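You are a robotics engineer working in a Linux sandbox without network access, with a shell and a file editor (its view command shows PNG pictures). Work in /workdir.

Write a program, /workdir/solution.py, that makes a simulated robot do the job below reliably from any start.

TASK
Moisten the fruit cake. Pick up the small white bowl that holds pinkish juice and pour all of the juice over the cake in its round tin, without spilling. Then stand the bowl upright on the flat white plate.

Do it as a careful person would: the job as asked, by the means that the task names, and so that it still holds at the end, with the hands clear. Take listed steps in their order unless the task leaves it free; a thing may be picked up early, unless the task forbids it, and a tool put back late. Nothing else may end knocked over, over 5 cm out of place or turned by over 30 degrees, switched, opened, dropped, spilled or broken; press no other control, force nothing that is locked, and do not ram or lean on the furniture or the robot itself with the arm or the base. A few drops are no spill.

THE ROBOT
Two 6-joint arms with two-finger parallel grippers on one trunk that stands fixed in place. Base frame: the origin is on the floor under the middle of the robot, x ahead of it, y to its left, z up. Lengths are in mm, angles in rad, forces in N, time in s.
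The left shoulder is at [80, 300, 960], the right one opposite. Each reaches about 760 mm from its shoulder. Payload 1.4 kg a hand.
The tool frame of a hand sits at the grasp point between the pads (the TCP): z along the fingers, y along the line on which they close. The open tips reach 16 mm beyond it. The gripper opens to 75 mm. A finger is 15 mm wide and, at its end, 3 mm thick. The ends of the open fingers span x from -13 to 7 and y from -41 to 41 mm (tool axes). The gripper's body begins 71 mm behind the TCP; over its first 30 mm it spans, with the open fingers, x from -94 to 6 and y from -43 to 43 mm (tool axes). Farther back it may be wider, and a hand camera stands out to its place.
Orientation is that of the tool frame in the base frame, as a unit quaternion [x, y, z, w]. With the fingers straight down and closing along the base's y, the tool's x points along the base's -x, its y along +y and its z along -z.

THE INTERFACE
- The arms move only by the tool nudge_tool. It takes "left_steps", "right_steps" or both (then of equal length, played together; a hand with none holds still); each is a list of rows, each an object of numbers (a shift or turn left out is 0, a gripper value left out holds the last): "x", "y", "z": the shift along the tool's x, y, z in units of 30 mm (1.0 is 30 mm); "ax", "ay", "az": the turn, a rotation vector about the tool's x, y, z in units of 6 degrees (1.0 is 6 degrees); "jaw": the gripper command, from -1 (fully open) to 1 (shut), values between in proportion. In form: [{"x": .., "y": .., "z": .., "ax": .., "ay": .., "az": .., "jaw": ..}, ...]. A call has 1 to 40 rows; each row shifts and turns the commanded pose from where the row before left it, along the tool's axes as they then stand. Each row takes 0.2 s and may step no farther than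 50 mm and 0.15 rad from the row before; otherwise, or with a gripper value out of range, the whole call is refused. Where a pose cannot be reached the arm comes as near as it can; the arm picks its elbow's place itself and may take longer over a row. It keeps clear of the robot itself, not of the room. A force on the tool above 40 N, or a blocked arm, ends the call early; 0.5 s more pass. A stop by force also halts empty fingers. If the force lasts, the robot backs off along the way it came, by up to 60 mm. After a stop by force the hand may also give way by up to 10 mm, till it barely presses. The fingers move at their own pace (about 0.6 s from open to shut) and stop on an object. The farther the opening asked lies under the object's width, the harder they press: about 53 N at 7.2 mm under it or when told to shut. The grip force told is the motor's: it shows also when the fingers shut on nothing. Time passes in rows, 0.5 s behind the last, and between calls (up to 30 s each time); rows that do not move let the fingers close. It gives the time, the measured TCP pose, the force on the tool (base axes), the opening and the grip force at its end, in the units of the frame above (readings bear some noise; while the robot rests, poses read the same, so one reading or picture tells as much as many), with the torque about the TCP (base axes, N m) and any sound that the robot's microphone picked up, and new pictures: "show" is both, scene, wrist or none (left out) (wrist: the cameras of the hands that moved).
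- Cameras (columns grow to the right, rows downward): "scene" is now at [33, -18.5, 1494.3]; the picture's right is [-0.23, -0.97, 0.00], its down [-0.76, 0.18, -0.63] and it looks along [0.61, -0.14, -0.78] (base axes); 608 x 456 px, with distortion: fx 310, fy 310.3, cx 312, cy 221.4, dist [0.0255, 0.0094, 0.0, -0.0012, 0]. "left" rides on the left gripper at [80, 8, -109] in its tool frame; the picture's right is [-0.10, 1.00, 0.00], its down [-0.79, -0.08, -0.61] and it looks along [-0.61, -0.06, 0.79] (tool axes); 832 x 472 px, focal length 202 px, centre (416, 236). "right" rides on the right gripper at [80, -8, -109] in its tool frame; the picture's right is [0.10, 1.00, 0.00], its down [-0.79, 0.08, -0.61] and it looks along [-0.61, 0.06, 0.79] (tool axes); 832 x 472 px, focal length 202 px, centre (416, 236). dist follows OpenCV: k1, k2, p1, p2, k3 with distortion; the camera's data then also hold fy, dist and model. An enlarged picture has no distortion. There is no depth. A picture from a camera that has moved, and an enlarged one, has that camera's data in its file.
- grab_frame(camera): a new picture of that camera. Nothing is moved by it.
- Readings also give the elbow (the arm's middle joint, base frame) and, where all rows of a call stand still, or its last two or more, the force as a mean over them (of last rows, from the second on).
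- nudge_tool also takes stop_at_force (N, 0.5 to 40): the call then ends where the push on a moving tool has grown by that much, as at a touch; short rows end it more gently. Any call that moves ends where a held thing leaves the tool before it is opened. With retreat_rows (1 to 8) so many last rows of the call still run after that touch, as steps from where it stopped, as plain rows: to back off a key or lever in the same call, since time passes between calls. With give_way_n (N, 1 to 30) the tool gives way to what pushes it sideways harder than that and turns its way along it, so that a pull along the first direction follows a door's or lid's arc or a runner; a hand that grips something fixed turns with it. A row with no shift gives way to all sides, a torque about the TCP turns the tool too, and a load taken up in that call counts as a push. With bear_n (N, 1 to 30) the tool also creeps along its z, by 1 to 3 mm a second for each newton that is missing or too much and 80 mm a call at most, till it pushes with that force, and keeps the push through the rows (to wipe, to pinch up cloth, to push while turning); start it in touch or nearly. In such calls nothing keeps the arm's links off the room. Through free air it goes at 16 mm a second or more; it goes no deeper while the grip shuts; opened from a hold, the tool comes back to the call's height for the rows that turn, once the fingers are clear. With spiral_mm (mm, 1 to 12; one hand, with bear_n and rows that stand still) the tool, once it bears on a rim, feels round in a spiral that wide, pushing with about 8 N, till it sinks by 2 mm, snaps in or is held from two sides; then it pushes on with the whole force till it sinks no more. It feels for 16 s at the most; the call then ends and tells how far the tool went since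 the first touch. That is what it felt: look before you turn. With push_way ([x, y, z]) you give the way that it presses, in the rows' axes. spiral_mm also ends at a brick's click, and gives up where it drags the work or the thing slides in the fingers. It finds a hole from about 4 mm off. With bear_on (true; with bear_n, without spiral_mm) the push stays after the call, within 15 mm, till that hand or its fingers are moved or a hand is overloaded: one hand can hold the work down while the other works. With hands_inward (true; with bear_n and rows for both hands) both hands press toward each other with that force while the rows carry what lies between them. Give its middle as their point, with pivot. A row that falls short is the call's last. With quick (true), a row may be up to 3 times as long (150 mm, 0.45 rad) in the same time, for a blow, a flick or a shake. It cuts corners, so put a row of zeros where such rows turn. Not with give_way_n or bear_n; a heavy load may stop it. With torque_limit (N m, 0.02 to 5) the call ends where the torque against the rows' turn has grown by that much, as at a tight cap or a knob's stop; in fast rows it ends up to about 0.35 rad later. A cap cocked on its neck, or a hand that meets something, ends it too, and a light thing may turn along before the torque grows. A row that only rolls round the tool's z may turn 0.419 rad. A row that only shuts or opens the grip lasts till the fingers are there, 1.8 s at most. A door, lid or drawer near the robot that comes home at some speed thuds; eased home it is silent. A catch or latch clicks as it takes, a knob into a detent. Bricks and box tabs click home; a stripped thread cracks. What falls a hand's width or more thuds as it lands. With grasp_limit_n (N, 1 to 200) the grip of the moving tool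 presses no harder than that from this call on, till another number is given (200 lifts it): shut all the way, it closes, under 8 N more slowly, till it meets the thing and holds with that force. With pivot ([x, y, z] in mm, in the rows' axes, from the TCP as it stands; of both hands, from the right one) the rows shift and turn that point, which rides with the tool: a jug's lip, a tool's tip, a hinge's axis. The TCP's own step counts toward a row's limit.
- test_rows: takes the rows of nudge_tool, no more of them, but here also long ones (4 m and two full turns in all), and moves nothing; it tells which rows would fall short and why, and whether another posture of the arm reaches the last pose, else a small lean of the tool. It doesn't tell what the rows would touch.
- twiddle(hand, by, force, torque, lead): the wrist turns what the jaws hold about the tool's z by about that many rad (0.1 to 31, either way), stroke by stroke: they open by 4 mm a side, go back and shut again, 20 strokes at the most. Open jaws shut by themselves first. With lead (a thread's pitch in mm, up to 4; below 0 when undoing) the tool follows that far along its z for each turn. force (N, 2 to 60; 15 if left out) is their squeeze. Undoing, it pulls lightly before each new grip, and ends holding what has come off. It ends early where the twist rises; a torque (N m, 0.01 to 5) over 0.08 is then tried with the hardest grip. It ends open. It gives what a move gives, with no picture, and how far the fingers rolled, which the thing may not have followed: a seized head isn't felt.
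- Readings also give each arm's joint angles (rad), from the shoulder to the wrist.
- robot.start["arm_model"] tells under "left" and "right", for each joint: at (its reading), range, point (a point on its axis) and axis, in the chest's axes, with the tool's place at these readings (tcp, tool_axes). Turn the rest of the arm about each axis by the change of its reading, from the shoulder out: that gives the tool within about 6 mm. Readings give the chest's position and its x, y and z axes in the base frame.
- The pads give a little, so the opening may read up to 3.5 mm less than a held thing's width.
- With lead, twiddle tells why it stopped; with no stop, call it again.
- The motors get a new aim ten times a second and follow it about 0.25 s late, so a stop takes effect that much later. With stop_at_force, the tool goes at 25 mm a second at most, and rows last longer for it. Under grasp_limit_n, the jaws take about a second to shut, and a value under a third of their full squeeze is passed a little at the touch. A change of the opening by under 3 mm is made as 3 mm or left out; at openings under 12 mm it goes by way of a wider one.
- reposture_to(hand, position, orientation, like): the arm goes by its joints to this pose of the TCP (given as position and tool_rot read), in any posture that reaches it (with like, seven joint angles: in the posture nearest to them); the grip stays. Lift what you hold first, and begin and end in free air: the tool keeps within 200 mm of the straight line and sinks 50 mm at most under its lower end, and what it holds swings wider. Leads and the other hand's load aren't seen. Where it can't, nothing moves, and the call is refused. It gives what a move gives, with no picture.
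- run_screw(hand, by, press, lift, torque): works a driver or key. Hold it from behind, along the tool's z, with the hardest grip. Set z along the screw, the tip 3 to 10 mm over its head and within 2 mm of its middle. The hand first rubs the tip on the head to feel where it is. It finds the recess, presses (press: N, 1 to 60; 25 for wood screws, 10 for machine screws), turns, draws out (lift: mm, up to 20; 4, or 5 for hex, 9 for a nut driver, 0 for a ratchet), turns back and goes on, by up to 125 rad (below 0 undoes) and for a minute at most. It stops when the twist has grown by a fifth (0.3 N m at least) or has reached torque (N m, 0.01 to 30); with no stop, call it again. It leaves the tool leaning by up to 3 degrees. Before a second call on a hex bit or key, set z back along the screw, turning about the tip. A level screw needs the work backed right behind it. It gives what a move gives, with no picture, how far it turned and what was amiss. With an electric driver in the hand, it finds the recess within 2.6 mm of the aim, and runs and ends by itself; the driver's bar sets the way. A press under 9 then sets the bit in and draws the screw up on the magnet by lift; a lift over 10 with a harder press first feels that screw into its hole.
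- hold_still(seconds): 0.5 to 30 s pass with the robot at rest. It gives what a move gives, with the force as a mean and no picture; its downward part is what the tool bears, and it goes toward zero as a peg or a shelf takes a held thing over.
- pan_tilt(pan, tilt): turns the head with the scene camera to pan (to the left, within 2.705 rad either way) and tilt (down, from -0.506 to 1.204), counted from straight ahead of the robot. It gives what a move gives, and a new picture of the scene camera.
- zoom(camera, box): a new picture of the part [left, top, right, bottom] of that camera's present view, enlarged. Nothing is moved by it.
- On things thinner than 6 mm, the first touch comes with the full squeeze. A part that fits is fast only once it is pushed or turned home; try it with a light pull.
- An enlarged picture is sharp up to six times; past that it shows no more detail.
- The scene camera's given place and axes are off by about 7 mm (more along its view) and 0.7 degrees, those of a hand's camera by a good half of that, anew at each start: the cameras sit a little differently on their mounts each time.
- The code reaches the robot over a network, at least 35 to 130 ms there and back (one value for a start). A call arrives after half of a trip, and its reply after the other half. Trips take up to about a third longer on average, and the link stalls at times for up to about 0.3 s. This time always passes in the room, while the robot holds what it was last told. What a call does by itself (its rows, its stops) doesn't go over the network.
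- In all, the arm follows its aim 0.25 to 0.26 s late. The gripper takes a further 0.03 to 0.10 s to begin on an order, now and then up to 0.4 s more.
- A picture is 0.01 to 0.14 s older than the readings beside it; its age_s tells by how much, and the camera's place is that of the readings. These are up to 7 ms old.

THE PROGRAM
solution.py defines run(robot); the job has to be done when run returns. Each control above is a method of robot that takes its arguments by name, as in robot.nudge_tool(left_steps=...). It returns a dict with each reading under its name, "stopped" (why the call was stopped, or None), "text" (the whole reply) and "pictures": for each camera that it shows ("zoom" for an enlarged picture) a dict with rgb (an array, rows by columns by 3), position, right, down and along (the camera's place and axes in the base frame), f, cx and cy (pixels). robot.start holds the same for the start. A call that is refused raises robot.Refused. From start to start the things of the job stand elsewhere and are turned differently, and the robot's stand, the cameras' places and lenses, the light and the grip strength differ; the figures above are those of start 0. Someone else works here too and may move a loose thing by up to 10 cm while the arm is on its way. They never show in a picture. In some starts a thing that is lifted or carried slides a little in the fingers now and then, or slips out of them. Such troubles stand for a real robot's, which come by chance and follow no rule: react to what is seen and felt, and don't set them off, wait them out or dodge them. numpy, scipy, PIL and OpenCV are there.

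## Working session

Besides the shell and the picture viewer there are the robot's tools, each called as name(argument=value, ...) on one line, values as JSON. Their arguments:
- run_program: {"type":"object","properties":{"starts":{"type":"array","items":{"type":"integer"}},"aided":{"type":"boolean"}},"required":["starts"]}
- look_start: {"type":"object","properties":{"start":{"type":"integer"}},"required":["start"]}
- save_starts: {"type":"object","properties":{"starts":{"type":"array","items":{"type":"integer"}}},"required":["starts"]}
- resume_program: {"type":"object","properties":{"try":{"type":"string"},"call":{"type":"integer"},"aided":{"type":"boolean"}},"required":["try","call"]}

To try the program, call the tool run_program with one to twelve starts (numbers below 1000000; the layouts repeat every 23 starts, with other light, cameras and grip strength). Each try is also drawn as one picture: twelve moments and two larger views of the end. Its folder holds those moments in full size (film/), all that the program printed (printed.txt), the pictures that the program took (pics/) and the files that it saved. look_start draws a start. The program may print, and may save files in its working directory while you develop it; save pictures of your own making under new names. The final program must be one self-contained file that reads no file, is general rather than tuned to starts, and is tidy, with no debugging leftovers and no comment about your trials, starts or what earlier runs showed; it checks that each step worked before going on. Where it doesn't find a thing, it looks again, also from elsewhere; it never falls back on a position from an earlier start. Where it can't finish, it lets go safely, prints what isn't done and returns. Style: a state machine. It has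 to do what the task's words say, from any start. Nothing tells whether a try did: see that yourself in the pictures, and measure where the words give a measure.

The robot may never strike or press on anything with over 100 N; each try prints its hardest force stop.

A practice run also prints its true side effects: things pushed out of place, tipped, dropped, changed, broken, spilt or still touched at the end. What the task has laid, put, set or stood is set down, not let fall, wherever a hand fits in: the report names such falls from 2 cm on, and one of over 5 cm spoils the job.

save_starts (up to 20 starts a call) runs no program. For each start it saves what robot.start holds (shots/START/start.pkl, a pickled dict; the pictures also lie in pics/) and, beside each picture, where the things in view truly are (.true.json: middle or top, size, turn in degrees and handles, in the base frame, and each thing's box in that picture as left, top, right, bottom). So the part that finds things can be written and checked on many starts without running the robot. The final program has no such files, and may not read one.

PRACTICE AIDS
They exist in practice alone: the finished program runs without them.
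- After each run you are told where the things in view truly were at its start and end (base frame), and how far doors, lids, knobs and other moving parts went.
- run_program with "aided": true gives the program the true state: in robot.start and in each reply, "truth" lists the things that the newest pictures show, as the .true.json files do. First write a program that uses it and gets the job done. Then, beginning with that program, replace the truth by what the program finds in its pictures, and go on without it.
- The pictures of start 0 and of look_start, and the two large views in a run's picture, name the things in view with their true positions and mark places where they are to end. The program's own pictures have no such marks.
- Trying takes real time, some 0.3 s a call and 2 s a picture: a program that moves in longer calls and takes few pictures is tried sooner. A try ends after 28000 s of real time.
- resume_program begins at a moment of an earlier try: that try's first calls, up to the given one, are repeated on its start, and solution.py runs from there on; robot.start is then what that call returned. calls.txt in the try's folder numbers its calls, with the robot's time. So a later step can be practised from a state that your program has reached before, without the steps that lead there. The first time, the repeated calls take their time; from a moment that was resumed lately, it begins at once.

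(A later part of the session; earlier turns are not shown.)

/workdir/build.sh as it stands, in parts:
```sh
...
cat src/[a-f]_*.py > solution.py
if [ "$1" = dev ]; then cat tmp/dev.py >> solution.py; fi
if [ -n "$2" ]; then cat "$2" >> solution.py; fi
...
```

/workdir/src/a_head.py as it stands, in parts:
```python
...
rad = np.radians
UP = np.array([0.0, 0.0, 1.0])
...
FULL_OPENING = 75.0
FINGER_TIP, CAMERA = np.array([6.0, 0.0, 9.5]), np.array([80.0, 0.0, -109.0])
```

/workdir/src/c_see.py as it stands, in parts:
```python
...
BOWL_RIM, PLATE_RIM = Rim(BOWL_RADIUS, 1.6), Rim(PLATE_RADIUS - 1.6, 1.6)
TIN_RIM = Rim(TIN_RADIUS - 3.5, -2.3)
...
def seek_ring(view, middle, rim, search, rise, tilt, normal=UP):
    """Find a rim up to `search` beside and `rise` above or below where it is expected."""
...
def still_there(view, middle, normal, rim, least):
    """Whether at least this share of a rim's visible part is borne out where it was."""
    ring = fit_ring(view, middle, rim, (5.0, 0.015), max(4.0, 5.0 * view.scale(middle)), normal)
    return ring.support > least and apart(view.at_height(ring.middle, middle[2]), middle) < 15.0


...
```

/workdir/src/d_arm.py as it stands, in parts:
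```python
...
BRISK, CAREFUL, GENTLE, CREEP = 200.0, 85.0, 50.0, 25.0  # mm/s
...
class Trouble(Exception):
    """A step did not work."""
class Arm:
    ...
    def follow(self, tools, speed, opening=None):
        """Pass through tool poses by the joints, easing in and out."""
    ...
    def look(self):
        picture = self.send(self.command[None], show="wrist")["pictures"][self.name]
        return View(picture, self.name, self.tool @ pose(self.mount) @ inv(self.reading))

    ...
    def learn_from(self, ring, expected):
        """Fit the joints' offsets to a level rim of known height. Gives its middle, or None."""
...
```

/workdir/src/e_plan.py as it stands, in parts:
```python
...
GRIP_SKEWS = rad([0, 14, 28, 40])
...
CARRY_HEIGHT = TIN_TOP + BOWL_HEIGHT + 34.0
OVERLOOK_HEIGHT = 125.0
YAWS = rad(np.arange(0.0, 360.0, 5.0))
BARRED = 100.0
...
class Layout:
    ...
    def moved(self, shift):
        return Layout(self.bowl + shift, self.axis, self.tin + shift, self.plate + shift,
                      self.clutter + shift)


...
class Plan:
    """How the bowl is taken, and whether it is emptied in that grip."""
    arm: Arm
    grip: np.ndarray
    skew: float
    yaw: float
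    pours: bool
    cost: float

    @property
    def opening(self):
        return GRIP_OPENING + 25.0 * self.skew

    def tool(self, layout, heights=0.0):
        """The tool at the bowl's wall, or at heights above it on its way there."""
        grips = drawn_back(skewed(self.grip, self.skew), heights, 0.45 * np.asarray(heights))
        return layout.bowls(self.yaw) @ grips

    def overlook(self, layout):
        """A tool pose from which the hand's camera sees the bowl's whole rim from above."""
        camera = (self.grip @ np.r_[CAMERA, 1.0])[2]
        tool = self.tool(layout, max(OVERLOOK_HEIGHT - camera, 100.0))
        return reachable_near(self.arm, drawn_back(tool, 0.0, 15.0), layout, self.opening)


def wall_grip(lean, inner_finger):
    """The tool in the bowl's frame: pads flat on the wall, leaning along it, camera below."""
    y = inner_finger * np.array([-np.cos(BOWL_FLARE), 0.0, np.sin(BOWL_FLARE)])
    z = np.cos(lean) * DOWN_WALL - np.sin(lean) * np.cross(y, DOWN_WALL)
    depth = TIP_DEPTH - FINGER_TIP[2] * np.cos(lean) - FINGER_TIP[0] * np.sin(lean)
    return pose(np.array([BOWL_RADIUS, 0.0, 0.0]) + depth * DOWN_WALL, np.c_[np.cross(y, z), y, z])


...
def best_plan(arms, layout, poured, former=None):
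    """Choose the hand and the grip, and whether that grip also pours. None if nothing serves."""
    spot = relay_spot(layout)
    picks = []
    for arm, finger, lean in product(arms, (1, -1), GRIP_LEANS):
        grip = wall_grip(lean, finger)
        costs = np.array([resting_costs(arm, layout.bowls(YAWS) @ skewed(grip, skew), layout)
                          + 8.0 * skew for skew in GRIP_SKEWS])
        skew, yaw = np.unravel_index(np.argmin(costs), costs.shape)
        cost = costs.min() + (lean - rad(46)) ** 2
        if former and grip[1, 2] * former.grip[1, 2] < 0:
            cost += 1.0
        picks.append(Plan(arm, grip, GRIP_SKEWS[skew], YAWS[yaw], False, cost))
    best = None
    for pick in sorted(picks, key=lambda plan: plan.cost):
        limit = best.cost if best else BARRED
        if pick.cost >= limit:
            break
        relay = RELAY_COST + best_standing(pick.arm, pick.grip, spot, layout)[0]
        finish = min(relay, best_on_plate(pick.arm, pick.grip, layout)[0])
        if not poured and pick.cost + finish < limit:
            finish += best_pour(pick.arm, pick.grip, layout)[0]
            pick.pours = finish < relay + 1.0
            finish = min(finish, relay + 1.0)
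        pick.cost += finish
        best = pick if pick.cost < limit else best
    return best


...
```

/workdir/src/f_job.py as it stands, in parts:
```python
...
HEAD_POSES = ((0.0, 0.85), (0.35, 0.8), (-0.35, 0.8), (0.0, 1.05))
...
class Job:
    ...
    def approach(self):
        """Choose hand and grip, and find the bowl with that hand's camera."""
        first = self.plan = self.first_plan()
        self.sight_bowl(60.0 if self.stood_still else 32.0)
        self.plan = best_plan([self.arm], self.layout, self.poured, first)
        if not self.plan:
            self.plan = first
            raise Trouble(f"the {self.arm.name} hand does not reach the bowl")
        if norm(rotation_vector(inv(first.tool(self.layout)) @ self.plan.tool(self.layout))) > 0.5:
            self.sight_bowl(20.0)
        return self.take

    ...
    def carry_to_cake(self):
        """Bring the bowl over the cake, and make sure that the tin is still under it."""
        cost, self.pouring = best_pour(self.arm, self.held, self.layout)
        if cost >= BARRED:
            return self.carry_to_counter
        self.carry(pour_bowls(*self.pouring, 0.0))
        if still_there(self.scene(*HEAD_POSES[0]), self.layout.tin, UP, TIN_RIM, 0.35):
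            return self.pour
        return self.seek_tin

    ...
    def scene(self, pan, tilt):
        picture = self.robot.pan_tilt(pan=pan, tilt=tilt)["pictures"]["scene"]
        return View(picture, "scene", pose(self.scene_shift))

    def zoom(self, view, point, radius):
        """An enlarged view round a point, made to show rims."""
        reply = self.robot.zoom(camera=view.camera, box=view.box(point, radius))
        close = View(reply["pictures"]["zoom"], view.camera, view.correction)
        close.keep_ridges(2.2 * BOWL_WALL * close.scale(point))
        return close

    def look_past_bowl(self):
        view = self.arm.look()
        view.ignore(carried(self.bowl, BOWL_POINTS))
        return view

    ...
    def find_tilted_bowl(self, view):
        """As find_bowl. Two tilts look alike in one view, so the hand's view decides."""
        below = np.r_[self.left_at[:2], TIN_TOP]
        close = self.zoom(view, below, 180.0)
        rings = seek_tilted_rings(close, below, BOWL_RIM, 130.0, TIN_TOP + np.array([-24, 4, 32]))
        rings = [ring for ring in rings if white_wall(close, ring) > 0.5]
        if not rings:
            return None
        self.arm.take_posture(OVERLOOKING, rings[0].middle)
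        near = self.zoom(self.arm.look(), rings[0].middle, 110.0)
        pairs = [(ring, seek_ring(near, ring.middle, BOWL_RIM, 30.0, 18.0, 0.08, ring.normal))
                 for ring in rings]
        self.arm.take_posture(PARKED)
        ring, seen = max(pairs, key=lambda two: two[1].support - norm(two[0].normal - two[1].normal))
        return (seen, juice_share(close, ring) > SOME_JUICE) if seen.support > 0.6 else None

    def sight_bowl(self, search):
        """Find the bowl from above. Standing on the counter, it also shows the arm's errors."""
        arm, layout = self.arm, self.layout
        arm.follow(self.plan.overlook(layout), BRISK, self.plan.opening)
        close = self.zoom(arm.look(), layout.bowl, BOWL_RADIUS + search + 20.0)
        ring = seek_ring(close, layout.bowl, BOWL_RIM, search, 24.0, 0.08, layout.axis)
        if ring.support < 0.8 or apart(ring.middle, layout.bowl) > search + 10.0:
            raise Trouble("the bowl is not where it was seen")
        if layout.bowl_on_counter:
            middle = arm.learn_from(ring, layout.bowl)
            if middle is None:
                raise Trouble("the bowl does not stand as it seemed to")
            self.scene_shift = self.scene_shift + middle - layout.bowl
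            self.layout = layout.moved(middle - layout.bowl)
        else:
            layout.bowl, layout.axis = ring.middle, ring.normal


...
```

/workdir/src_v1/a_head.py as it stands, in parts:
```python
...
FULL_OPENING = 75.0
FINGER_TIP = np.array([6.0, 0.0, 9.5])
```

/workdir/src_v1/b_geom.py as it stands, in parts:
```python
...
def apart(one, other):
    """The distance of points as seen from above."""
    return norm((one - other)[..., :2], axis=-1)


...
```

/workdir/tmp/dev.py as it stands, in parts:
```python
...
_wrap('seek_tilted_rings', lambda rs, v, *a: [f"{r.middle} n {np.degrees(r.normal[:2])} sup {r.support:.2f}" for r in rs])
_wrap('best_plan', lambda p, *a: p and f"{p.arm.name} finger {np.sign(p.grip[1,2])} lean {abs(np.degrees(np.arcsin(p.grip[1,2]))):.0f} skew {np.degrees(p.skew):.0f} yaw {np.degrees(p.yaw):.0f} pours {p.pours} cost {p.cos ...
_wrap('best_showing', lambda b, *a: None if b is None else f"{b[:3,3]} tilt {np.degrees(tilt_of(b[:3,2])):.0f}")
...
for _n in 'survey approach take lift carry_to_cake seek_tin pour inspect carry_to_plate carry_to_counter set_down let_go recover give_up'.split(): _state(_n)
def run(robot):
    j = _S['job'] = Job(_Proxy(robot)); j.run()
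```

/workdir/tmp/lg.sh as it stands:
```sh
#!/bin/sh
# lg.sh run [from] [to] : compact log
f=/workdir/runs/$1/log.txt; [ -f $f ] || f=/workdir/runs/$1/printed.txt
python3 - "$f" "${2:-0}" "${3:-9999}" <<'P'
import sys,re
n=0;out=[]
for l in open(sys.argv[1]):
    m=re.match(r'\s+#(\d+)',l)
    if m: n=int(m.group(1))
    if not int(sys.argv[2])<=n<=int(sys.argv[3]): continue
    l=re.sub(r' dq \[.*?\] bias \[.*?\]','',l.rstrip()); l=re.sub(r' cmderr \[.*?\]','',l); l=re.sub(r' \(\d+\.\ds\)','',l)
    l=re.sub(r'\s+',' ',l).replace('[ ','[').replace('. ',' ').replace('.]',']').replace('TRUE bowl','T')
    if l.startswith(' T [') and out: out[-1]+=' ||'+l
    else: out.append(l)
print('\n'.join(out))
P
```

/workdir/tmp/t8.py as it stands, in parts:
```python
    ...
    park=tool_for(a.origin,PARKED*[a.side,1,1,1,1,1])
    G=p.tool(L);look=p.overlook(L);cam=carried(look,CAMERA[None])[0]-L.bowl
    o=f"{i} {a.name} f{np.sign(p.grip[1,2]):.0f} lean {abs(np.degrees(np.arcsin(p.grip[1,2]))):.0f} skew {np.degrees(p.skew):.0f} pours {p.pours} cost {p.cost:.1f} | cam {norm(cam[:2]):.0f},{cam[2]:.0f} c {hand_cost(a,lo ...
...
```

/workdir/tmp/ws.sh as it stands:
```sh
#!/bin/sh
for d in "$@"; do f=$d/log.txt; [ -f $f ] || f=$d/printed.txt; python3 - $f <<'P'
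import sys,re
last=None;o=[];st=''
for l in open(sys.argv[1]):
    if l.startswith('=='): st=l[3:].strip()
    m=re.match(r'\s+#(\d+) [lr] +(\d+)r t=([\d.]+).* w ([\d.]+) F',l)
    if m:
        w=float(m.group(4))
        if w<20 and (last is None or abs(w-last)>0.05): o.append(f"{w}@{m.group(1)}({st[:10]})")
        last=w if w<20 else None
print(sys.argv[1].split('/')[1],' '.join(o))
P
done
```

```bash
cd /workdir && python3 - <<'E'
def sub(path, old, new, count=1):
    s=open(path).read()
    assert s.count(old)>=1,(path,old)
    open(path,'w').write(s.replace(old,new,count))
p='/workdir/src/e_plan.py'
sub(p,'''    arm: Arm
    grip: np.ndarray
    skew: float
    yaw: float
    pours: bool
    cost: float

''','''    arm: Arm
    finger: int
    lean: float
    skew: float
    yaw: float
    cost: float
    pours: bool = False

    @property
    def grip(self):
        return wall_grip(self.lean, self.finger)

''')
sub(p,'''        camera = (self.grip @ np.r_[CAMERA, 1.0])[2]
        tool = self.tool(layout, max(OVERLOOK_HEIGHT - camera, 100.0))
''','''        tool = replace(self, lean=rad(38)).tool(layout, 105.0)
''')
sub(p,'OVERLOOK_HEIGHT = 125.0\n','')
sub(p,'''        if former and grip[1, 2] * former.grip[1, 2] < 0:
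            cost += 1.0
        picks.append(Plan(arm, grip, GRIP_SKEWS[skew], YAWS[yaw], False, cost))
''','''        if former and finger != former.finger:
            cost += 1.0
        picks.append(Plan(arm, finger, lean, GRIP_SKEWS[skew], YAWS[yaw], cost))
''')
sub('src/a_head.py','FINGER_TIP, CAMERA = np.array([6.0, 0.0, 9.5]), np.array([80.0, 0.0, -109.0])','FINGER_TIP = np.array([6.0, 0.0, 9.5])')
p='/workdir/src/f_job.py'
s=open(p).read()
a=s.index('    def sight_bowl(');b=s.index('\n\ndef run(robot)')
s=s[:a]+'''    def sight_bowl(self):
        """Find the bowl from above. Standing on the counter, it also shows the arm's errors."""
        arm, layout = self.arm, self.layout
        arm.follow(self.plan.overlook(layout), BRISK, self.plan.opening)
        ring = seek_ring(arm.look(), layout.bowl, BOWL_RIM, 70.0, 48.0, 0.1, layout.axis)
        middle = ring.middle if ring.support > 0.75 else None
        if middle is not None and layout.bowl_on_counter:
            middle = arm.learn_from(ring, layout.bowl)
        if middle is None or (apart(middle, layout.bowl) > 33.0 and not self.stood_still):
            raise Trouble("the bowl is not where it was seen")
        if layout.bowl_on_counter:
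            self.scene_shift = self.scene_shift + middle - layout.bowl
            self.layout = layout.moved(middle - layout.bowl)
        else:
            self.layout = replace(layout, bowl=middle, axis=ring.normal)
'''+s[b:]
open(p,'w').write(s)
sub(p,'self.sight_bowl(60.0 if self.stood_still else 32.0)','self.sight_bowl()')
sub(p,'self.sight_bowl(20.0)','self.sight_bowl()')
sub(p,'near = self.zoom(self.arm.look(), rings[0].middle, 110.0)','near = self.arm.look()')
sub(p,'''        if still_there(self.scene(*HEAD_POSES[0]), self.layout.tin, UP, TIN_RIM, 0.35):
''','''        still_there(self.look_past_bowl(), self.layout.tin, UP, TIN_RIM, 0.35)  # DEV
        if still_there(self.scene(*HEAD_POSES[0]), self.layout.tin, UP, TIN_RIM, 0.35):
''')
p='tmp/dev.py'
sub(p,"""finger {np.sign(p.grip[1,2])} lean {abs(np.degrees(np.arcsin(p.grip[1,2]))):.0f}""","finger {p.finger} lean {np.degrees(p.lean):.0f}")
sub('tmp/t8.py','CAMERA[None]','np.array([[80.,0,-109]])')
E
python3 tmp/t8.py | cut -c1-110; ./build.sh dev
```

```text
0 right f1 lean 46 skew 0 pours True cost 0.6 | cam 206,127 c 0.0 gap 72 desc spare [151.7 164.7 171.1 174.5] 
1 right f-1 lean 54 skew 0 pours True cost 0.6 | cam 249,127 c 0.2 gap 95 desc spare [33.4 35.4 34.3 30.9] cli
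2 right f-1 lean 54 skew 0 pours True cost 0.7 | cam 249,127 c 0.1 gap 91 desc spare [27.5 30.1 29.4 26.4] cli
3 right f-1 lean 46 skew 0 pours True cost 0.6 | cam 206,127 c 0.0 gap 80 desc spare [147.7 161.  167.7 171.4]
4 right f-1 lean 54 skew 0 pours True cost 0.6 | cam 206,127 c 0.0 gap 86 desc spare [152.6 162.5 166.5 167.4]
5 right f-1 lean 54 skew 0 pours True cost 0.8 | cam 233,127 c 0.2 gap 120 desc spare [53.5 56.4 55.9 53. ] cl
6 left f1 lean 54 skew 0 pours True cost 0.7 | cam 206,127 c 0.0 gap 125 desc spare [178.  190.5 196.2 198.7] 
7 right f1 lean 50 skew 0 pours True cost 0.6 | cam 206,127 c 0.0 gap 69 desc spare [167.3 180.4 186.8 190. ] 
8 right f1 lean 50 skew 0 pours True cost 0.6 | cam 217,127 c 0.1 gap 63 desc spare [45.8 49.7 50.  47.9] clim
9 right f-1 lean 57 skew 0 pours True cost 3.2 | cam 269,127 c 1.6 gap 82 desc spare [19.4 20.  17.9 13.7] cli
10 right f1 lean 50 skew 0 pours True cost 0.6 | cam 206,127 c 0.0 gap 61 desc spare [107.4 115.4 118.4 118.6]
11 right f1 lean 46 skew 0 pours True cost 0.6 | cam 206,127 c 0.0 gap 65 desc spare [152.5 165.7 172.1 175.6]
12 right f-1 lean 57 skew 0 pours True cost 1.3 | cam 266,127 c 0.3 gap 86 desc spare [29.7 30.6 28.8 24.7] cl
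13 right f-1 lean 50 skew 0 pours True cost 0.7 | cam 206,127 c 0.0 gap 118 desc spare [139.7 150.  154.4 155.
14 left f1 lean 57 skew 14 pours False cost 10.5 | cam 286,127 c 0.5 gap 126 desc spare [10.9 11.7  9.7  5.7] 
15 left f-1 lean 46 skew 0 pours False cost 5.1 | cam 229,127 c 0.0 gap 118 desc spare [27.2 31.1 31.4 29.4] c
16 right f-1 lean 50 skew 0 pours True cost 0.6 | cam 206,127 c 0.0 gap 82 desc spare [169.5 182.9 189.4 192.7
17 right f-1 lean 46 skew 0 pours True cost 0.6 | cam 206,127 c 0.0 gap 84 desc spare [140.1 152.  157.6 160.2
18 right f1 lean 46 skew 0 pours True cost 0.6 | cam 206,127 c 0.0 gap 70 desc spare [134.9 146.3 151.5 153.8]
19 right f-1 lean 50 skew 0 pours True cost 0.6 | cam 240,127 c 0.1 gap 89 desc spare [28.9 31.8 31.4 28.8] cl
20 left f1 lean 57 skew 0 pours True cost 2.9 | cam 260,127 c 0.7 gap 126 desc spare [14.9 16.9 15.9 12.7] cli
21 right f-1 lean 50 skew 0 pours True cost 0.6 | cam 206,127 c 0.0 gap 82 desc spare [ 95.9 104.  107.  107.5
22 right f-1 lean 46 skew 0 pours True cost 0.6 | cam 223,127 c 0.0 gap 91 desc spare [29.2 33.1 33.5 31.6] cl
1379 solution.py
```

run_program(starts=[14,9,12,17,19,20,21,22], aided=true)

```text
start 14: the program ran to its end; ended at 75 s after 29 calls; force stops 0; side effects: none; picture: runs/013_start14/film.png
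truly, at the start (base frame, mm): small bowl middle [747.0, 37.0, 925.0], turned -21.0 degrees; cake tin middle [587.0, -247.0, 937.0], turned -102.0 degrees; plate top [508.0, 228.0, 906.0], turned -176.0 degrees; side plate middle [508.0, 228.0, 910.0], turned -176.0 degrees; teaspoon middle [530.0, 449.0, 906.0], turned -90.0 degrees; fruit cake middle [588.0, -247.0, 930.0]; top drawer middle [632.0, 450.0, 779.0], slid to 0.0 (shut 0.0, open 475.0); right middle cupboard door middle [434.0, -299.0, 511.0], turned to 0.0 degrees (shut 0.0, open 108.0); second drawer middle [632.0, 450.0, 635.0], slid to 0.0 (shut 0.0, open 475.0)
truly, at the end (base frame, mm): small bowl middle [747.0, 37.0, 925.0], turned -21.0 degrees; cake tin middle [587.0, -247.0, 937.0], turned -102.0 degrees; plate top [508.0, 228.0, 906.0], turned -176.0 degrees; teaspoon middle [530.0, 449.0, 906.0], turned -90.0 degrees
truly, parts that move: top drawer slides from 0 (shut) to 475 (open) mm: 0 at the start, 0 to 0 on the way, 0 at the end; right middle cupboard door turns from 0 (shut) to 108 (open) degrees: 0 at the start, 0 to 0 on the way, 0 at the end; second drawer slides from 0 (shut) to 475 (open) mm: 0 at the start, 0 to 0 on the way, 0 at the end
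Trouble in approach: the left hand does not reach the bowl
Trouble in approach: the left hand does not reach the bowl
Trouble in approach: the bowl is not where it was seen
Not done: the juice has not been poured over the cake.
Not done: the bowl does not stand upright on the plate.

start 9: the program ran to its end; ended at 128 s after 58 calls; force stops 0; side effects: none; picture: runs/013_start9/film.png
truly, at the start (base frame, mm): small bowl middle [668.0, 53.0, 925.0], turned -29.0 degrees; cake tin middle [620.0, -160.0, 937.0], turned 87.0 degrees; plate top [474.0, 284.0, 906.0], turned -75.0 degrees; side plate middle [474.0, 284.0, 910.0], turned -75.0 degrees; teaspoon middle [480.0, 499.0, 906.0], turned -90.0 degrees; fruit cake middle [619.0, -160.0, 930.0]; top drawer middle [582.0, 500.0, 779.0], slid to 0.0 (shut 0.0, open 475.0); right middle cupboard door middle [384.0, -249.0, 511.0], turned to 0.0 degrees (shut 0.0, open 108.0); second drawer middle [582.0, 500.0, 635.0], slid to 0.0 (shut 0.0, open 475.0); pastry brush middle [712.0, 205.0, 906.0], turned 4.0 degrees
truly, at the end (base frame, mm): small bowl middle [474.0, 296.0, 931.0], turned 26.0 degrees; cake tin middle [620.0, -160.0, 937.0], turned 87.0 degrees; plate top [474.0, 284.0, 906.0], turned -75.0 degrees; teaspoon middle [480.0, 499.0, 906.0], turned -90.0 degrees; side plate middle [474.0, 284.0, 910.0], turned -75.0 degrees
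truly, parts that move: top drawer slides from 0 (shut) to 475 (open) mm: 0 at the start, 0 to 0 on the way, 0 at the end; right middle cupboard door turns from 0 (shut) to 108 (open) degrees: 0 at the start, 0 to 0 on the way, 0 at the end; second drawer slides from 0 (shut) to 475 (open) mm: 0 at the start, 0 to 0 on the way, 0 at the end
Done: the juice is on the cake and the bowl stands on the plate.

start 12: the program ran to its end; ended at 123 s after 55 calls; force stops 0; side effects: none; picture: runs/013_start12/film.png
truly, at the start (base frame, mm): small bowl middle [662.0, 62.0, 925.0], turned -159.0 degrees; cake tin middle [598.0, -187.0, 937.0], turned -21.0 degrees; plate top [440.0, 134.0, 906.0], turned -8.0 degrees; side plate middle [440.0, 134.0, 910.0], turned -8.0 degrees; teaspoon middle [480.0, 499.0, 906.0], turned -90.0 degrees; fruit cake middle [598.0, -186.0, 930.0]; top drawer middle [582.0, 500.0, 779.0], slid to 0.0 (shut 0.0, open 475.0); right middle cupboard door middle [384.0, -249.0, 511.0], turned to 0.0 degrees (shut 0.0, open 108.0); second drawer middle [582.0, 500.0, 635.0], slid to 0.0 (shut 0.0, open 475.0); pastry brush middle [712.0, 205.0, 906.0], turned 4.0 degrees
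truly, at the end (base frame, mm): small bowl middle [449.0, 151.0, 931.0], turned -129.0 degrees; cake tin middle [598.0, -187.0, 937.0], turned -21.0 degrees; plate top [440.0, 134.0, 906.0], turned -8.0 degrees; teaspoon middle [480.0, 499.0, 906.0], turned -90.0 degrees
truly, parts that move: top drawer slides from 0 (shut) to 475 (open) mm: 0 at the start, 0 to 0 on the way, 0 at the end; right middle cupboard door turns from 0 (shut) to 108 (open) degrees: 0 at the start, 0 to 0 on the way, 0 at the end; second drawer slides from 0 (shut) to 475 (open) mm: 0 at the start, 0 to 0 on the way, 0 at the end; left middle cupboard door turns from 0 (shut) to 108 (open) degrees: 0 at the start, 0 to 0 on the way, 0 at the end
Done: the juice is on the cake and the bowl stands on the plate.

start 17: the program ran to its end; ended at 125 s after 56 calls; force stops 0; side effects: none; picture: runs/013_start17/film.png
truly, at the start (base frame, mm): small bowl middle [491.0, -1.0, 925.0], turned 3.0 degrees; cake tin middle [491.0, -262.0, 937.0], turned 12.0 degrees; plate top [405.0, 198.0, 906.0], turned 166.0 degrees; side plate middle [405.0, 198.0, 910.0], turned 166.0 degrees; teaspoon middle [430.0, 449.0, 906.0], turned -90.0 degrees; fruit cake middle [491.0, -261.0, 930.0]; top drawer middle [532.0, 450.0, 779.0], slid to 0.0 (shut 0.0, open 475.0); pastry brush middle [662.0, 155.0, 906.0], turned 4.0 degrees
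truly, at the end (base frame, mm): small bowl middle [427.0, 219.0, 931.0], turned 18.0 degrees; cake tin middle [491.0, -262.0, 937.0], turned 12.0 degrees; plate top [405.0, 198.0, 906.0], turned 166.0 degrees; teaspoon middle [430.0, 449.0, 906.0], turned -90.0 degrees
truly, parts that move: top drawer slides from 0 (shut) to 475 (open) mm: 0 at the start, 0 to 0 on the way, 0 at the end; second drawer slides from 0 (shut) to 475 (open) mm: 0 at the start, 0 to 0 on the way, 0 at the end
Done: the juice is on the cake and the bowl stands on the plate.

start 19: the program ran to its end; ended at 119 s after 56 calls; force stops 0; side effects: none; picture: runs/013_start19/film.png
truly, at the start (base frame, mm): small bowl middle [637.0, 58.0, 925.0], turned 6.0 degrees; cake tin middle [594.0, -201.0, 937.0], turned -118.0 degrees; plate top [398.0, 183.0, 906.0], turned 152.0 degrees; side plate middle [398.0, 183.0, 910.0], turned 152.0 degrees; teaspoon middle [430.0, 449.0, 906.0], turned -90.0 degrees; top drawer middle [532.0, 450.0, 779.0], slid to 0.0 (shut 0.0, open 475.0); pastry brush middle [662.0, 155.0, 906.0], turned 4.0 degrees; fruit cake middle [595.0, -201.0, 930.0]
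truly, at the end (base frame, mm): small bowl middle [402.0, 192.0, 931.0], turned 35.0 degrees; cake tin middle [594.0, -201.0, 937.0], turned -118.0 degrees; plate top [398.0, 183.0, 906.0], turned 152.0 degrees; teaspoon middle [430.0, 449.0, 906.0], turned -90.0 degrees
truly, parts that move: top drawer slides from 0 (shut) to 475 (open) mm: 0 at the start, 0 to 0 on the way, 0 at the end; second drawer slides from 0 (shut) to 475 (open) mm: 0 at the start, 0 to 0 on the way, 0 at the end
Done: the juice is on the cake and the bowl stands on the plate.

start 20: the program ran to its end; ended at 132 s after 59 calls; force stops 0; side effects: none; picture: runs/013_start20/film.png
truly, at the start (base frame, mm): small bowl middle [725.0, 22.0, 925.0], turned 85.0 degrees; cake tin middle [504.0, -197.0, 937.0], turned 84.0 degrees; plate top [486.0, 210.0, 906.0], turned -98.0 degrees; side plate middle [486.0, 210.0, 910.0], turned -98.0 degrees; teaspoon middle [530.0, 449.0, 906.0], turned -90.0 degrees; fruit cake middle [503.0, -197.0, 930.0]; top drawer middle [632.0, 450.0, 779.0], slid to 0.0 (shut 0.0, open 475.0); right middle cupboard door middle [434.0, -299.0, 511.0], turned to 0.0 degrees (shut 0.0, open 108.0); second drawer middle [632.0, 450.0, 635.0], slid to 0.0 (shut 0.0, open 475.0)
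truly, at the end (base frame, mm): small bowl middle [502.0, 202.0, 931.0], turned 107.0 degrees; cake tin middle [504.0, -197.0, 937.0], turned 84.0 degrees; plate top [486.0, 210.0, 906.0], turned -98.0 degrees; teaspoon middle [530.0, 449.0, 906.0], turned -90.0 degrees
truly, parts that move: top drawer slides from 0 (shut) to 475 (open) mm: 0 at the start, 0 to 0 on the way, 0 at the end; right middle cupboard door turns from 0 (shut) to 108 (open) degrees: 0 at the start, 0 to 0 on the way, 0 at the end; second drawer slides from 0 (shut) to 475 (open) mm: 0 at the start, 0 to 0 on the way, 0 at the end
Done: the juice is on the cake and the bowl stands on the plate.

start 21: the program ran to its end; ended at 122 s after 56 calls; force stops 0; side effects: none; picture: runs/013_start21/film.png
truly, at the start (base frame, mm): small bowl middle [530.0, 20.0, 925.0], turned -90.0 degrees; cake tin middle [497.0, -186.0, 937.0], turned -82.0 degrees; plate top [450.0, 200.0, 906.0], turned -90.0 degrees; side plate middle [450.0, 200.0, 910.0], turned -90.0 degrees; teaspoon middle [430.0, 449.0, 906.0], turned -90.0 degrees; top drawer middle [532.0, 450.0, 779.0], slid to 0.0 (shut 0.0, open 475.0); fruit cake middle [498.0, -186.0, 930.0]; pastry brush middle [662.0, 155.0, 906.0], turned 4.0 degrees
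truly, at the end (base frame, mm): small bowl middle [455.0, 216.0, 931.0], turned -52.0 degrees; cake tin middle [497.0, -186.0, 937.0], turned -82.0 degrees; plate top [450.0, 200.0, 906.0], turned -90.0 degrees; teaspoon middle [430.0, 449.0, 906.0], turned -90.0 degrees
truly, parts that move: top drawer slides from 0 (shut) to 475 (open) mm: 0 at the start, 0 to 0 on the way, 0 at the end; second drawer slides from 0 (shut) to 475 (open) mm: 0 at the start, 0 to 0 on the way, 0 at the end
Done: the juice is on the cake and the bowl stands on the plate.

start 22: the program ran to its end; ended at 122 s after 58 calls; force stops 0; side effects: none; picture: runs/013_start22/film.png
truly, at the start (base frame, mm): small bowl middle [645.0, 17.0, 925.0], turned 43.0 degrees; cake tin middle [497.0, -258.0, 937.0], turned 86.0 degrees; plate top [427.0, 242.0, 906.0], turned -175.0 degrees; side plate middle [427.0, 242.0, 910.0], turned -175.0 degrees; teaspoon middle [430.0, 449.0, 906.0], turned -90.0 degrees; fruit cake middle [496.0, -258.0, 930.0]; top drawer middle [532.0, 450.0, 779.0], slid to 0.0 (shut 0.0, open 475.0); pastry brush middle [662.0, 155.0, 906.0], turned 4.0 degrees
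truly, at the end (base frame, mm): small bowl middle [432.0, 261.0, 931.0], turned 89.0 degrees; cake tin middle [497.0, -258.0, 937.0], turned 86.0 degrees; teaspoon middle [430.0, 449.0, 906.0], turned -90.0 degrees; fruit cake middle [496.0, -258.0, 930.0]
truly, parts that move: top drawer slides from 0 (shut) to 475 (open) mm: 0 at the start, 0 to 0 on the way, 0 at the end; second drawer slides from 0 (shut) to 475 (open) mm: 0 at the start, 0 to 0 on the way, 0 at the end
Done: the juice is on the cake and the bowl stands on the plate.
```

```bash
cd /workdir && tmp/lg.sh 013_start14 7 29 | grep -v -E "R118|find_plate|juice"; for r in runs/013_*; do echo $r; grep -E "still_there|offsets" $r/log.txt | sed 's/  */ /g'; done; tmp/ws.sh runs/013*
```

```text
 #7 pan_tilt {'pan': 0.0, 'tilt': 0.85} t=17.2
 #8 zoom {'camera': 'scene', 'box': [252, 129, 344, 198]} t=None
 seek_ring: R52 [756.7 39.8 937.5] off [13.8 -0.2 -11.3] tilt [0.5 -0.6] sup 1.00
== approach
 best_plan: left finger 1 lean 57 skew 14 yaw 205 pours False cost 9.87
 #9 l 20r t=24.8 at [582.8 71 1045 ] spare 20 w 50.0 F 14
 #10 l 1r t=25.6 at [582.8 70.9 1045 ] spare 20 w 50.0 F 7
 seek_ring: R52 [745.8 52.5 916.3] off [1.9 13.5 -31.2] tilt [5.7 -1.6] sup 1.00
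 offsets [-0.3 0.3 -0.6 -5.3 0.5 0.9] middle [773.5 37.9 947.5]
 best_plan: None
Trouble in approach: the left hand does not reach the bowl
== recover
== survey
 #11 l 20r t=31.1 at [274 570.9 1186.8] spare 184 w 75.0 F 3
 #12 pan_tilt {'pan': 0.0, 'tilt': 0.85} t=32.1
 #13 zoom {'camera': 'scene', 'box': [252, 129, 344, 198]} t=None
 seek_ring: R52 [786.3 38.6 937.5] off [12.9 -0.1 -10.7] tilt [0.6 -0.6] sup 1.00
== approach
 best_plan: None
 best_plan: left finger 1 lean 60 skew 14 yaw 205 pours False cost 12.56
 #15 reposture_to (array([582.3, 95.4, 978.4]), array([586.9, 94.7, 996.3]), None) t=41.4
 #15 l 21r t=41.4 at [605.9 85.1 1006.7] spare -0 w 50.0 F 3
 #16 l 1r t=42.1 at [605.7 84.5 1006.8] spare -0 w 50.0 F 2
 seek_ring: R52 [769.8 41 933.5] off [-3.7 3 -14 ] tilt [1.9 -1.2] sup 0.97
 offsets [-0.1 0.1 -1.2 -6.3 0.3 0.6] middle [776.4 40.1 947.5]
 best_plan: None
Trouble in approach: the left hand does not reach the bowl
== recover
== survey
 #17 l 8r t=45.4 at [581.4 96.8 1027.7] spare 1 w 50.0 F 3
 #19 reposture_to (array([265.4, 560.5, 1134.5]), array([264.2, 559.6, 1119.1]), None) t=51.3
 #19 l 20r t=51.3 at [272.5 571.4 1151.7] spare 204 w 75.0 F 6
 #20 pan_tilt {'pan': 0.0, 'tilt': 0.85} t=52.3
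 #21 zoom {'camera': 'scene', 'box': [252, 129, 345, 198]} t=None
 seek_ring: R52 [789.3 40.8 937.4] off [14.8 0 -12.3] tilt [0.5 -0.6] sup 1.00
== approach
 best_plan: None
 best_plan: left finger 1 lean 60 skew 14 yaw 205 pours False cost 12.91
 #23 reposture_to (array([580.2, 99.3, 966.9]), array([576.7, 101.7, 959.1]), None) t=61.4
 #23 l 20r t=61.4 at [602.1 90.9 975.1] spare 1 w 50.0 F 5
 #24 l 1r t=62.1 at [604.6 90.1 972.7] spare -0 w 50.0 F 6
 seek_ring: R52 [780.2 78.5 916.5] off [3.9 38.5 -31 ] tilt [5.9 -2.9] sup 0.76
 offsets [-0.1 0.1 -1.2 -6.3 0.3 0.6] middle None REJECTED
Trouble in approach: the bowl is not where it was seen
== recover
== survey
 #25 l 10r t=65.7 at [553.5 112.2 1027 ] spare 1 w 50.0 F 0
 #27 reposture_to (array([266.8, 563.3, 1144.7]), array([265.9, 562.7, 1135.8]), None) t=71.4
 #27 l 19r t=71.4 at [273.4 573.5 1169 ] spare 197 w 75.0 F 6
 #28 pan_tilt {'pan': 0.0, 'tilt': 0.85} t=72.4
 #29 zoom {'camera': 'scene', 'box': [252, 129, 345, 198]} t=None
 seek_ring: R52 [789.3 40.8 937.3] off [14.7 0 -12.2] tilt [0.5 -0.6] sup 1.00
== give_up
== recover
== survey
Not done: the bowl does not stand upright on the plate.
runs/013_start12
 offsets [ 0.4 0.5 -0.2 -4. -1. -0.8] middle [680. 68.3 947.5] 
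 still_there: True R52 off [ 5.5 -2.9 1.4] flat [9.7 0.3 0. ] sup 0.99 (0.2s)
 still_there: True R118 off [-6.4 -9.4 0.5] flat [-5.4 -9.9 0. ] sup 0.72 (0.2s)
 still_there: True R118 off [ 0.4 1. -0.8] flat [-0.4 1.3 0. ] sup 0.41 (0.3s)
 still_there: True R98 off [ 1.5 -0.8 2.1] flat [3.8 2.2 0. ] sup 1.00 (0.2s)
runs/013_start14
 offsets [-0.3 0.3 -0.6 -5.3 0.5 0.9] middle [773.5 37.9 947.5] 
 offsets [-0.1 0.1 -1.2 -6.3 0.3 0.6] middle [776.4 40.1 947.5] 
 offsets [-0.1 0.1 -1.2 -6.3 0.3 0.6] middle None REJECTED
runs/013_start17
 offsets [ 0.3 0.4 0.3 -3. 0.9 1.1] middle [497.8 10. 947.5] 
 still_there: True R52 off [ 3.1 -4.7 -1.6] flat [-1.4 -6.4 0. ] sup 1.00 (0.2s)
 still_there: True R118 off [ 4.6 5.1 -9.6] flat [ -1.8 -12.3 0. ] sup 0.69 (0.3s)
 still_there: True R118 off [ 8.9 -4.8 -10. ] flat [ 0.4 -0.2 0. ] sup 0.90 (0.1s)
 still_there: True R98 off [ 3. -2.2 1.8] flat [4.8 0.3 0. ] sup 0.90 (0.1s)
runs/013_start19
 offsets [-0.5 0.8 1.1 4.7 0.4 0.5] middle [622.4 58.8 947.5] 
 still_there: True R52 off [-3.1 1.6 0.5] flat [-1.8 2.7 0. ] sup 1.00 (0.1s)
 still_there: True R118 off [-3.9 -1.9 -1.2] flat [-6.3 -0.3 0. ] sup 0.98 (0.1s)
 still_there: True R118 off [-1.2 -0.7 0.7] flat [-0.4 -1. 0. ] sup 0.38 (0.1s)
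 still_there: True R98 off [-2.5 -0.7 3.9] flat [0.6 6.4 0. ] sup 1.00 (0.1s)
runs/013_start20
 offsets [-0.2 0.9 0.1 -3. 0.6 2.1] middle [734.1 22.6 947.5] 
 still_there: True R52 off [ 0.3 -2.3 -1.5] flat [-3.7 1.5 0. ] sup 1.00 (0.2s)
 still_there: True R118 off [ 0.3 -5.5 1.2] flat [ 1.8 -7.4 0. ] sup 0.91 (0.2s)
 still_there: True R118 off [ 7.9 -5. -8.4] flat [ 0.4 -1.7 0. ] sup 0.66 (0.3s)
 still_there: True R98 off [-5.9 4.3 4. ] flat [1.8 2.1 0. ] sup 0.89 (0.3s)
runs/013_start21
 offsets [-0.4 0.6 0.5 1. 0.4 0.6] middle [526. 29.4 947.5] 
 still_there: True R52 off [ 2.2 -3.9 2.1] flat [ 6.8 -1.4 0. ] sup 0.96 (0.2s)
 still_there: True R118 off [-8.2 -6.8 -3.2] flat [-12.4 -3.2 0. ] sup 0.61 (0.3s)
 still_there: True R118 off [ 2. 1.2 -4.5] flat [-2.1 2.8 0. ] sup 0.51 (0.3s)
 still_there: True R98 off [ 3.1 -3.2 3.3] flat [5.9 1.2 0. ] sup 1.00 (0.1s)
runs/013_start22
 offsets [-0.2 0.7 0.7 2.1 -0.7 -1.5] middle [637.6 15.7 947.5] 
 still_there: True R52 off [ 0.1 -1.5 -1.3] flat [-2.4 -3.2 0. ] sup 1.00 (0.1s)
 still_there: True R118 off [ 0.3 -0.6 -1.1] flat [-0.7 0.8 0. ] sup 0.80 (0.1s)
 still_there: True R118 off [ 4.2 0. -8.5] flat [-3.3 4.2 0. ] sup 0.47 (0.3s)
 still_there: True R98 off [ 0.7 -0.5 -0.6] flat [ 0.3 -1.2 0. ] sup 1.00 (0.1s)
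runs/013_start9
 offsets [-0.1 0.4 0. -1.8 -2.7 -3. ] middle [682.1 37.2 947.5] 
 still_there: True R52 off [-0.9 3.1 -2.6] flat [-8.9 -1.6 0. ] sup 0.98 (0.1s)
 still_there: True R118 off [ 2. 7. -4.9] flat [-8.6 7.3 0. ] sup 0.91 (0.2s)
 still_there: True R118 off [ 1.4 0.5 -10.8] flat [-10.5 4.3 0. ] sup 0.62 (0.3s)
 still_there: True R98 off [-1.2 -0.8 -0.3] flat [-1.5 -1.4 0. ] sup 1.00 (0.1s)
013_start12 6.1@19(take) 5.3@31(pour) 4.9@36(carry_to_p) 4.6@42(set_down)
013_start14 
013_start17 5.5@15(take) 4.8@17(lift) 4.4@19(carry_to_c) 4.1@25(pour) 3.3@27(pour)
013_start19 7.3@16(take) 7.0@29(pour)
013_start20 5.9@19(take)
013_start21 5.2@15(take)
013_start22 5.7@19(take) 4.9@22(lift) 4.7@24(carry_to_c) 4.4@36(carry_to_p)
013_start9 6.9@18(take) 6.5@29(pour) 6.3@30(pour) 6.5@32(pour) 6.3@33(pour) 6.1@35(inspect)
```

```bash
cd /workdir && tmp/lg.sh 013_start17 9 56
```

```text
 #9 r 18r t=22.1 at [427.6 -59.9 1041.9] spare 124 w 44.0 F 3
 #10 r 1r t=22.9 at [427.3 -59.4 1042 ] spare 124 w 44.0 F 4
 seek_ring: R52 [490.4 -4.4 940.3] off [6.9 -21.6 -7.2] tilt [1.5 2.5] sup 0.93
 offsets [0.3 0.4 0.3 -3 0.9 1.1] middle [497.8 10 947.5]
 best_plan: right finger 1 lean 50 skew 0 yaw 270 pours True cost 0.63
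== take
 #11 r 10r t=26.6 at [471.4 -44.8 1001.8] spare 155 w 44.0 F 2
 #12 r 2r t=27.6 at [471.7 -44.4 995.3] spare 158 w 44.0 F 2
 #13 r 1r t=28.5 at [471.7 -44.5 995.3] spare 158 w 44.0 F 1
 still_there: True R52 off [3.1 -4.7 -1.6] flat [-1.4 -6.4 0 ] sup 1.00
 #14 r 10r t=31.4 at [497.1 -36.2 935.4] spare 166 w 44.0 F 2
 #15 r 6r t=33.7 at [496.2 -37.2 932.3] spare 166 w 5.5 F 1 || T [490 4 926] tilt 3
== lift
 #16 r 7r t=35.7 at [488.1 -41.6 935 ] spare 158 w 5.5 F 5 || T [481 -1 926] tilt 3 | est [487.4 4.5 922.1] tilt 4
 #17 r 6r t=37.6 at [494.5 -39.4 957.6] spare 153 w 4.8 F 4 || T [489 5 943] tilt 2 | est [494.3 7 945.8] tilt 2
 #18 r 9r t=40.0 at [495.4 -40.2 1044.9] spare 107 w 4.8 F 4 || T [489 4 1032] tilt 3 | est [495 7.9 1029 ] tilt 1
== carry_to_cake
 #19 r 25r t=45.7 at [549.6 -336.3 1057.6] spare 31 w 4.4 F 8 || T [517 -294 1041] tilt 2 | est [526.7 -294.5 1040.4] tilt 3
 #20 r 6r t=47.6 at [549.2 -334.9 1054.1] spare 24 w 4.4 F 6 || T [515 -292 1040] tilt 5 | est [524.3 -292.2 1036.9] tilt 0
 #21 r 1r t=48.4 at [549.2 -335.2 1054 ] spare 24 w 4.4 F 7 || T [515 -292 1040] tilt 5 | est [524.3 -292.5 1036.8] tilt 0
 still_there: True R118 off [4.6 5.1 -9.6] flat [-1.8 -12.3 0 ] sup 0.69
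 #22 pan_tilt {'pan': 0.0, 'tilt': 0.85} t=49.9 || T [515 -292 1040] tilt 5 | est [524.3 -292.5 1036.8] tilt 0
 still_there: True R118 off [8.9 -4.8 -10 ] flat [0.4 -0.2 0 ] sup 0.90
== pour
 #23 r 4r t=51.5 at [549.2 -336.2 1052.5] spare 25 w 4.4 F 3 || T [515 -293 1038] tilt 6 | est [524.4 -293.4 1035.4] tilt 0
 #24 r 31r t=58.4 at [532.2 -302.8 1087.5] spare 98 w 4.4 F 6 || T [509 -290 1042] tilt 44 | est [521 -287.4 1038.8] tilt 50
 #25 r 31r t=65.2 at [502.2 -230.2 1109.9] spare 205 w 4.1 F 3 || T [502 -255 1064] tilt 93 | est [513.8 -251.8 1063.7] tilt 99
 #26 hold_still {'seconds': 2.5} t=68.3 || T [502 -255 1064] tilt 93 | est [513.8 -251.8 1063.7] tilt 99
 #27 r 25r t=74.0 at [548.9 -335.8 1056.7] spare 22 w 3.3 F 6 || T [524 -286 1038] tilt 12 | est [523.6 -292.6 1037.5] tilt 1
== inspect
 #28 pan_tilt {'pan': 0.0, 'tilt': 0.85} t=75.2 || T [524 -286 1038] tilt 12 | est [522.9 -291.4 1031.7] tilt 2
 best_showing: [522.4 -290.9 1066.7] tilt 24
 #29 r 9r t=77.8 at [547.6 -335.7 1083.9] spare 64 w 3.3 F 5 || T [531 -293 1054] tilt 26 | est [531 -297.1 1045.1] tilt 22
 #30 zoom {'camera': 'scene', 'box': [388, 136, 520, 235]} t=None || T [531 -293 1054] tilt 26 | est [531 -297.1 1045.1] tilt 22
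 seek_ring: R52 [538.4 -284.8 1064.2] off [14.8 7.9 -2.2] tilt [-25.4 1.4] sup 0.83
 juice_share: 0.000 wall 0.95
== carry_to_plate
 #31 r 23r t=83.6 at [395.3 108.1 1055.2] spare 84 w 3.3 F 7 || T [375 155 1038] tilt 12 | est [367.3 152 1031.4] tilt 2
 #32 r 1r t=84.5 at [395.3 108.1 1055.3] spare 84 w 3.3 F 6 || T [375 155 1038] tilt 12 | est [367.3 152 1031.5] tilt 2
 seek_ring: R98 [409.9 206.9 922.2] off [-2.4 -1.8 2.2] tilt [0.2 -0.4] sup 1.00
== set_down
 #33 r 9r t=87.3 at [436.1 158.8 1053.3] spare 33 w 3.3 F 9 || T [416 206 1036] tilt 12 | est [408.1 202.8 1029.7] tilt 2
 #34 r 8r t=89.6 at [437.1 161.2 999.3] spare 56 w 3.3 F 9 || T [417 208 980] tilt 11 | est [409.1 205.1 975.5] tilt 2
 #35 r 4r t=91.1 at [436.2 161 991.8] spare 64 w 3.3 F 8 || T [418 209 973] tilt 12 | est [409.4 205.6 967.9] tilt 1
 #36 r 4r t=92.5 at [436.1 161.7 1002.3] spare 65 w 3.3 F 6 || T [419 210 984] tilt 13 | est [410.1 207.1 979 ] tilt 0
 #37 r 1r t=93.4 at [436.1 161.7 1002.2] spare 65 w 3.3 F 7 || T [419 210 984] tilt 13 | est [410.1 207.1 978.9] tilt 0
 still_there: True R98 off [3 -2.2 1.8] flat [4.8 0.3 0 ] sup 0.90
 #38 r 7r t=95.7 at [436.1 161.9 981.3] spare 77 w 3.3 F 3 || T [419 210 964] tilt 14 | est [410.1 207.5 958.2] tilt 1
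 #39 r 2r t=96.7 at [435.6 162.2 979.7] spare 78 w 3.3 F 6 || T [419 210 963] tilt 14 | est [409.8 207.7 956.5] tilt 1
 #40 r 2r t=97.8 at [435.7 161.5 978 ] spare 78 w 3.3 F 2 || T [418 210 961] tilt 14 | est [409.9 206.9 954.7] tilt 1
 #41 r 2r t=98.8 at [435.4 161.3 969.5] spare 77 w 3.3 F 5 || T [418 209 952] tilt 13 | est [409.2 206.4 945.8] tilt 1
 #42 r 2r t=99.9 at [435.4 161.5 970.3] spare 77 w 3.3 F 6 || T [418 209 953] tilt 13 | est [409.3 206.7 946.6] tilt 0
 #43 r 4r t=101.3 at [436.5 162.4 971.4] spare 77 w 3.3 F 1 || T [419 210 954] tilt 13 | est [410.5 207.7 948 ] tilt 0
 #44 r 2r t=102.4 at [436.5 162.2 967.2] spare 79 w 3.3 F 5 || T [419 210 950] tilt 13 | est [410.5 207.5 943.7] tilt 0
 #45 r 2r t=103.4 at [436.3 162.7 963.1] spare 80 w 3.3 F 1 || T [419 210 946] tilt 13 | est [410.2 208 939.7] tilt 0
 #46 r 2r t=104.5 at [436.3 162.7 959.9] spare 82 w 3.3 F 1 || T [419 211 943] tilt 13 | est [410.3 208 936.5] tilt 0
 #47 r 2r t=105.5 at [436.4 162.8 955 ] spare 83 w 3.3 F 1 || T [419 211 938] tilt 13 | est [410.4 208.1 931.6] tilt 0
 #48 r 2r t=106.6 at [437 163.3 952.3] spare 85 w 3.3 F 3 || T [420 211 935] tilt 13 | est [411.1 208.7 928.9] tilt 0
 #49 r 2r t=107.7 at [437.3 164.2 952.1] spare 86 w 3.3 F 2 || T [420 212 935] tilt 14 | est [411.4 209.7 928.8] tilt 1
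 #50 r 2r t=108.7 at [438.7 165.4 951.5] spare 87 w 3.3 F 2 || T [422 214 936] tilt 15 | est [413.1 211.1 928.5] tilt 1
== let_go
 #51 r 6r t=110.9 at [438.7 165.6 951.3] spare 87 w 43.3 F 3 || T [427 219 931] tilt 0
 #52 r 12r t=114.0 at [429.5 154.7 1019.2] spare 77 w 43.3 F 2
== survey
 #53 r 6r t=115.8 at [418.3 140 1048.6] spare 73 w 43.3 F 3
 #54 r 24r t=121.3 at [277 -564.2 1167.8] spare 187 w 75.1 F 3
 #55 pan_tilt {'pan': 0.0, 'tilt': 0.85} t=122.4
 seek_ring: R118 [507.1 -251.6 963.4] off [-4.9 8.4 -11.6] tilt [-0.2 -0.4] sup 1.00
 find_plate: [412.6 208.9 920 ]
 #56 zoom {'camera': 'scene', 'box': [141, 216, 270, 313]} t=None
 seek_ring: R52 [439.7 231.2 947.1] off [27.1 20.5 -4.4] tilt [1 -0.8] sup 0.98
 juice_share: 0.000 wall 1.00
Done: the juice is on the cake and the bowl stands on the plate.
```

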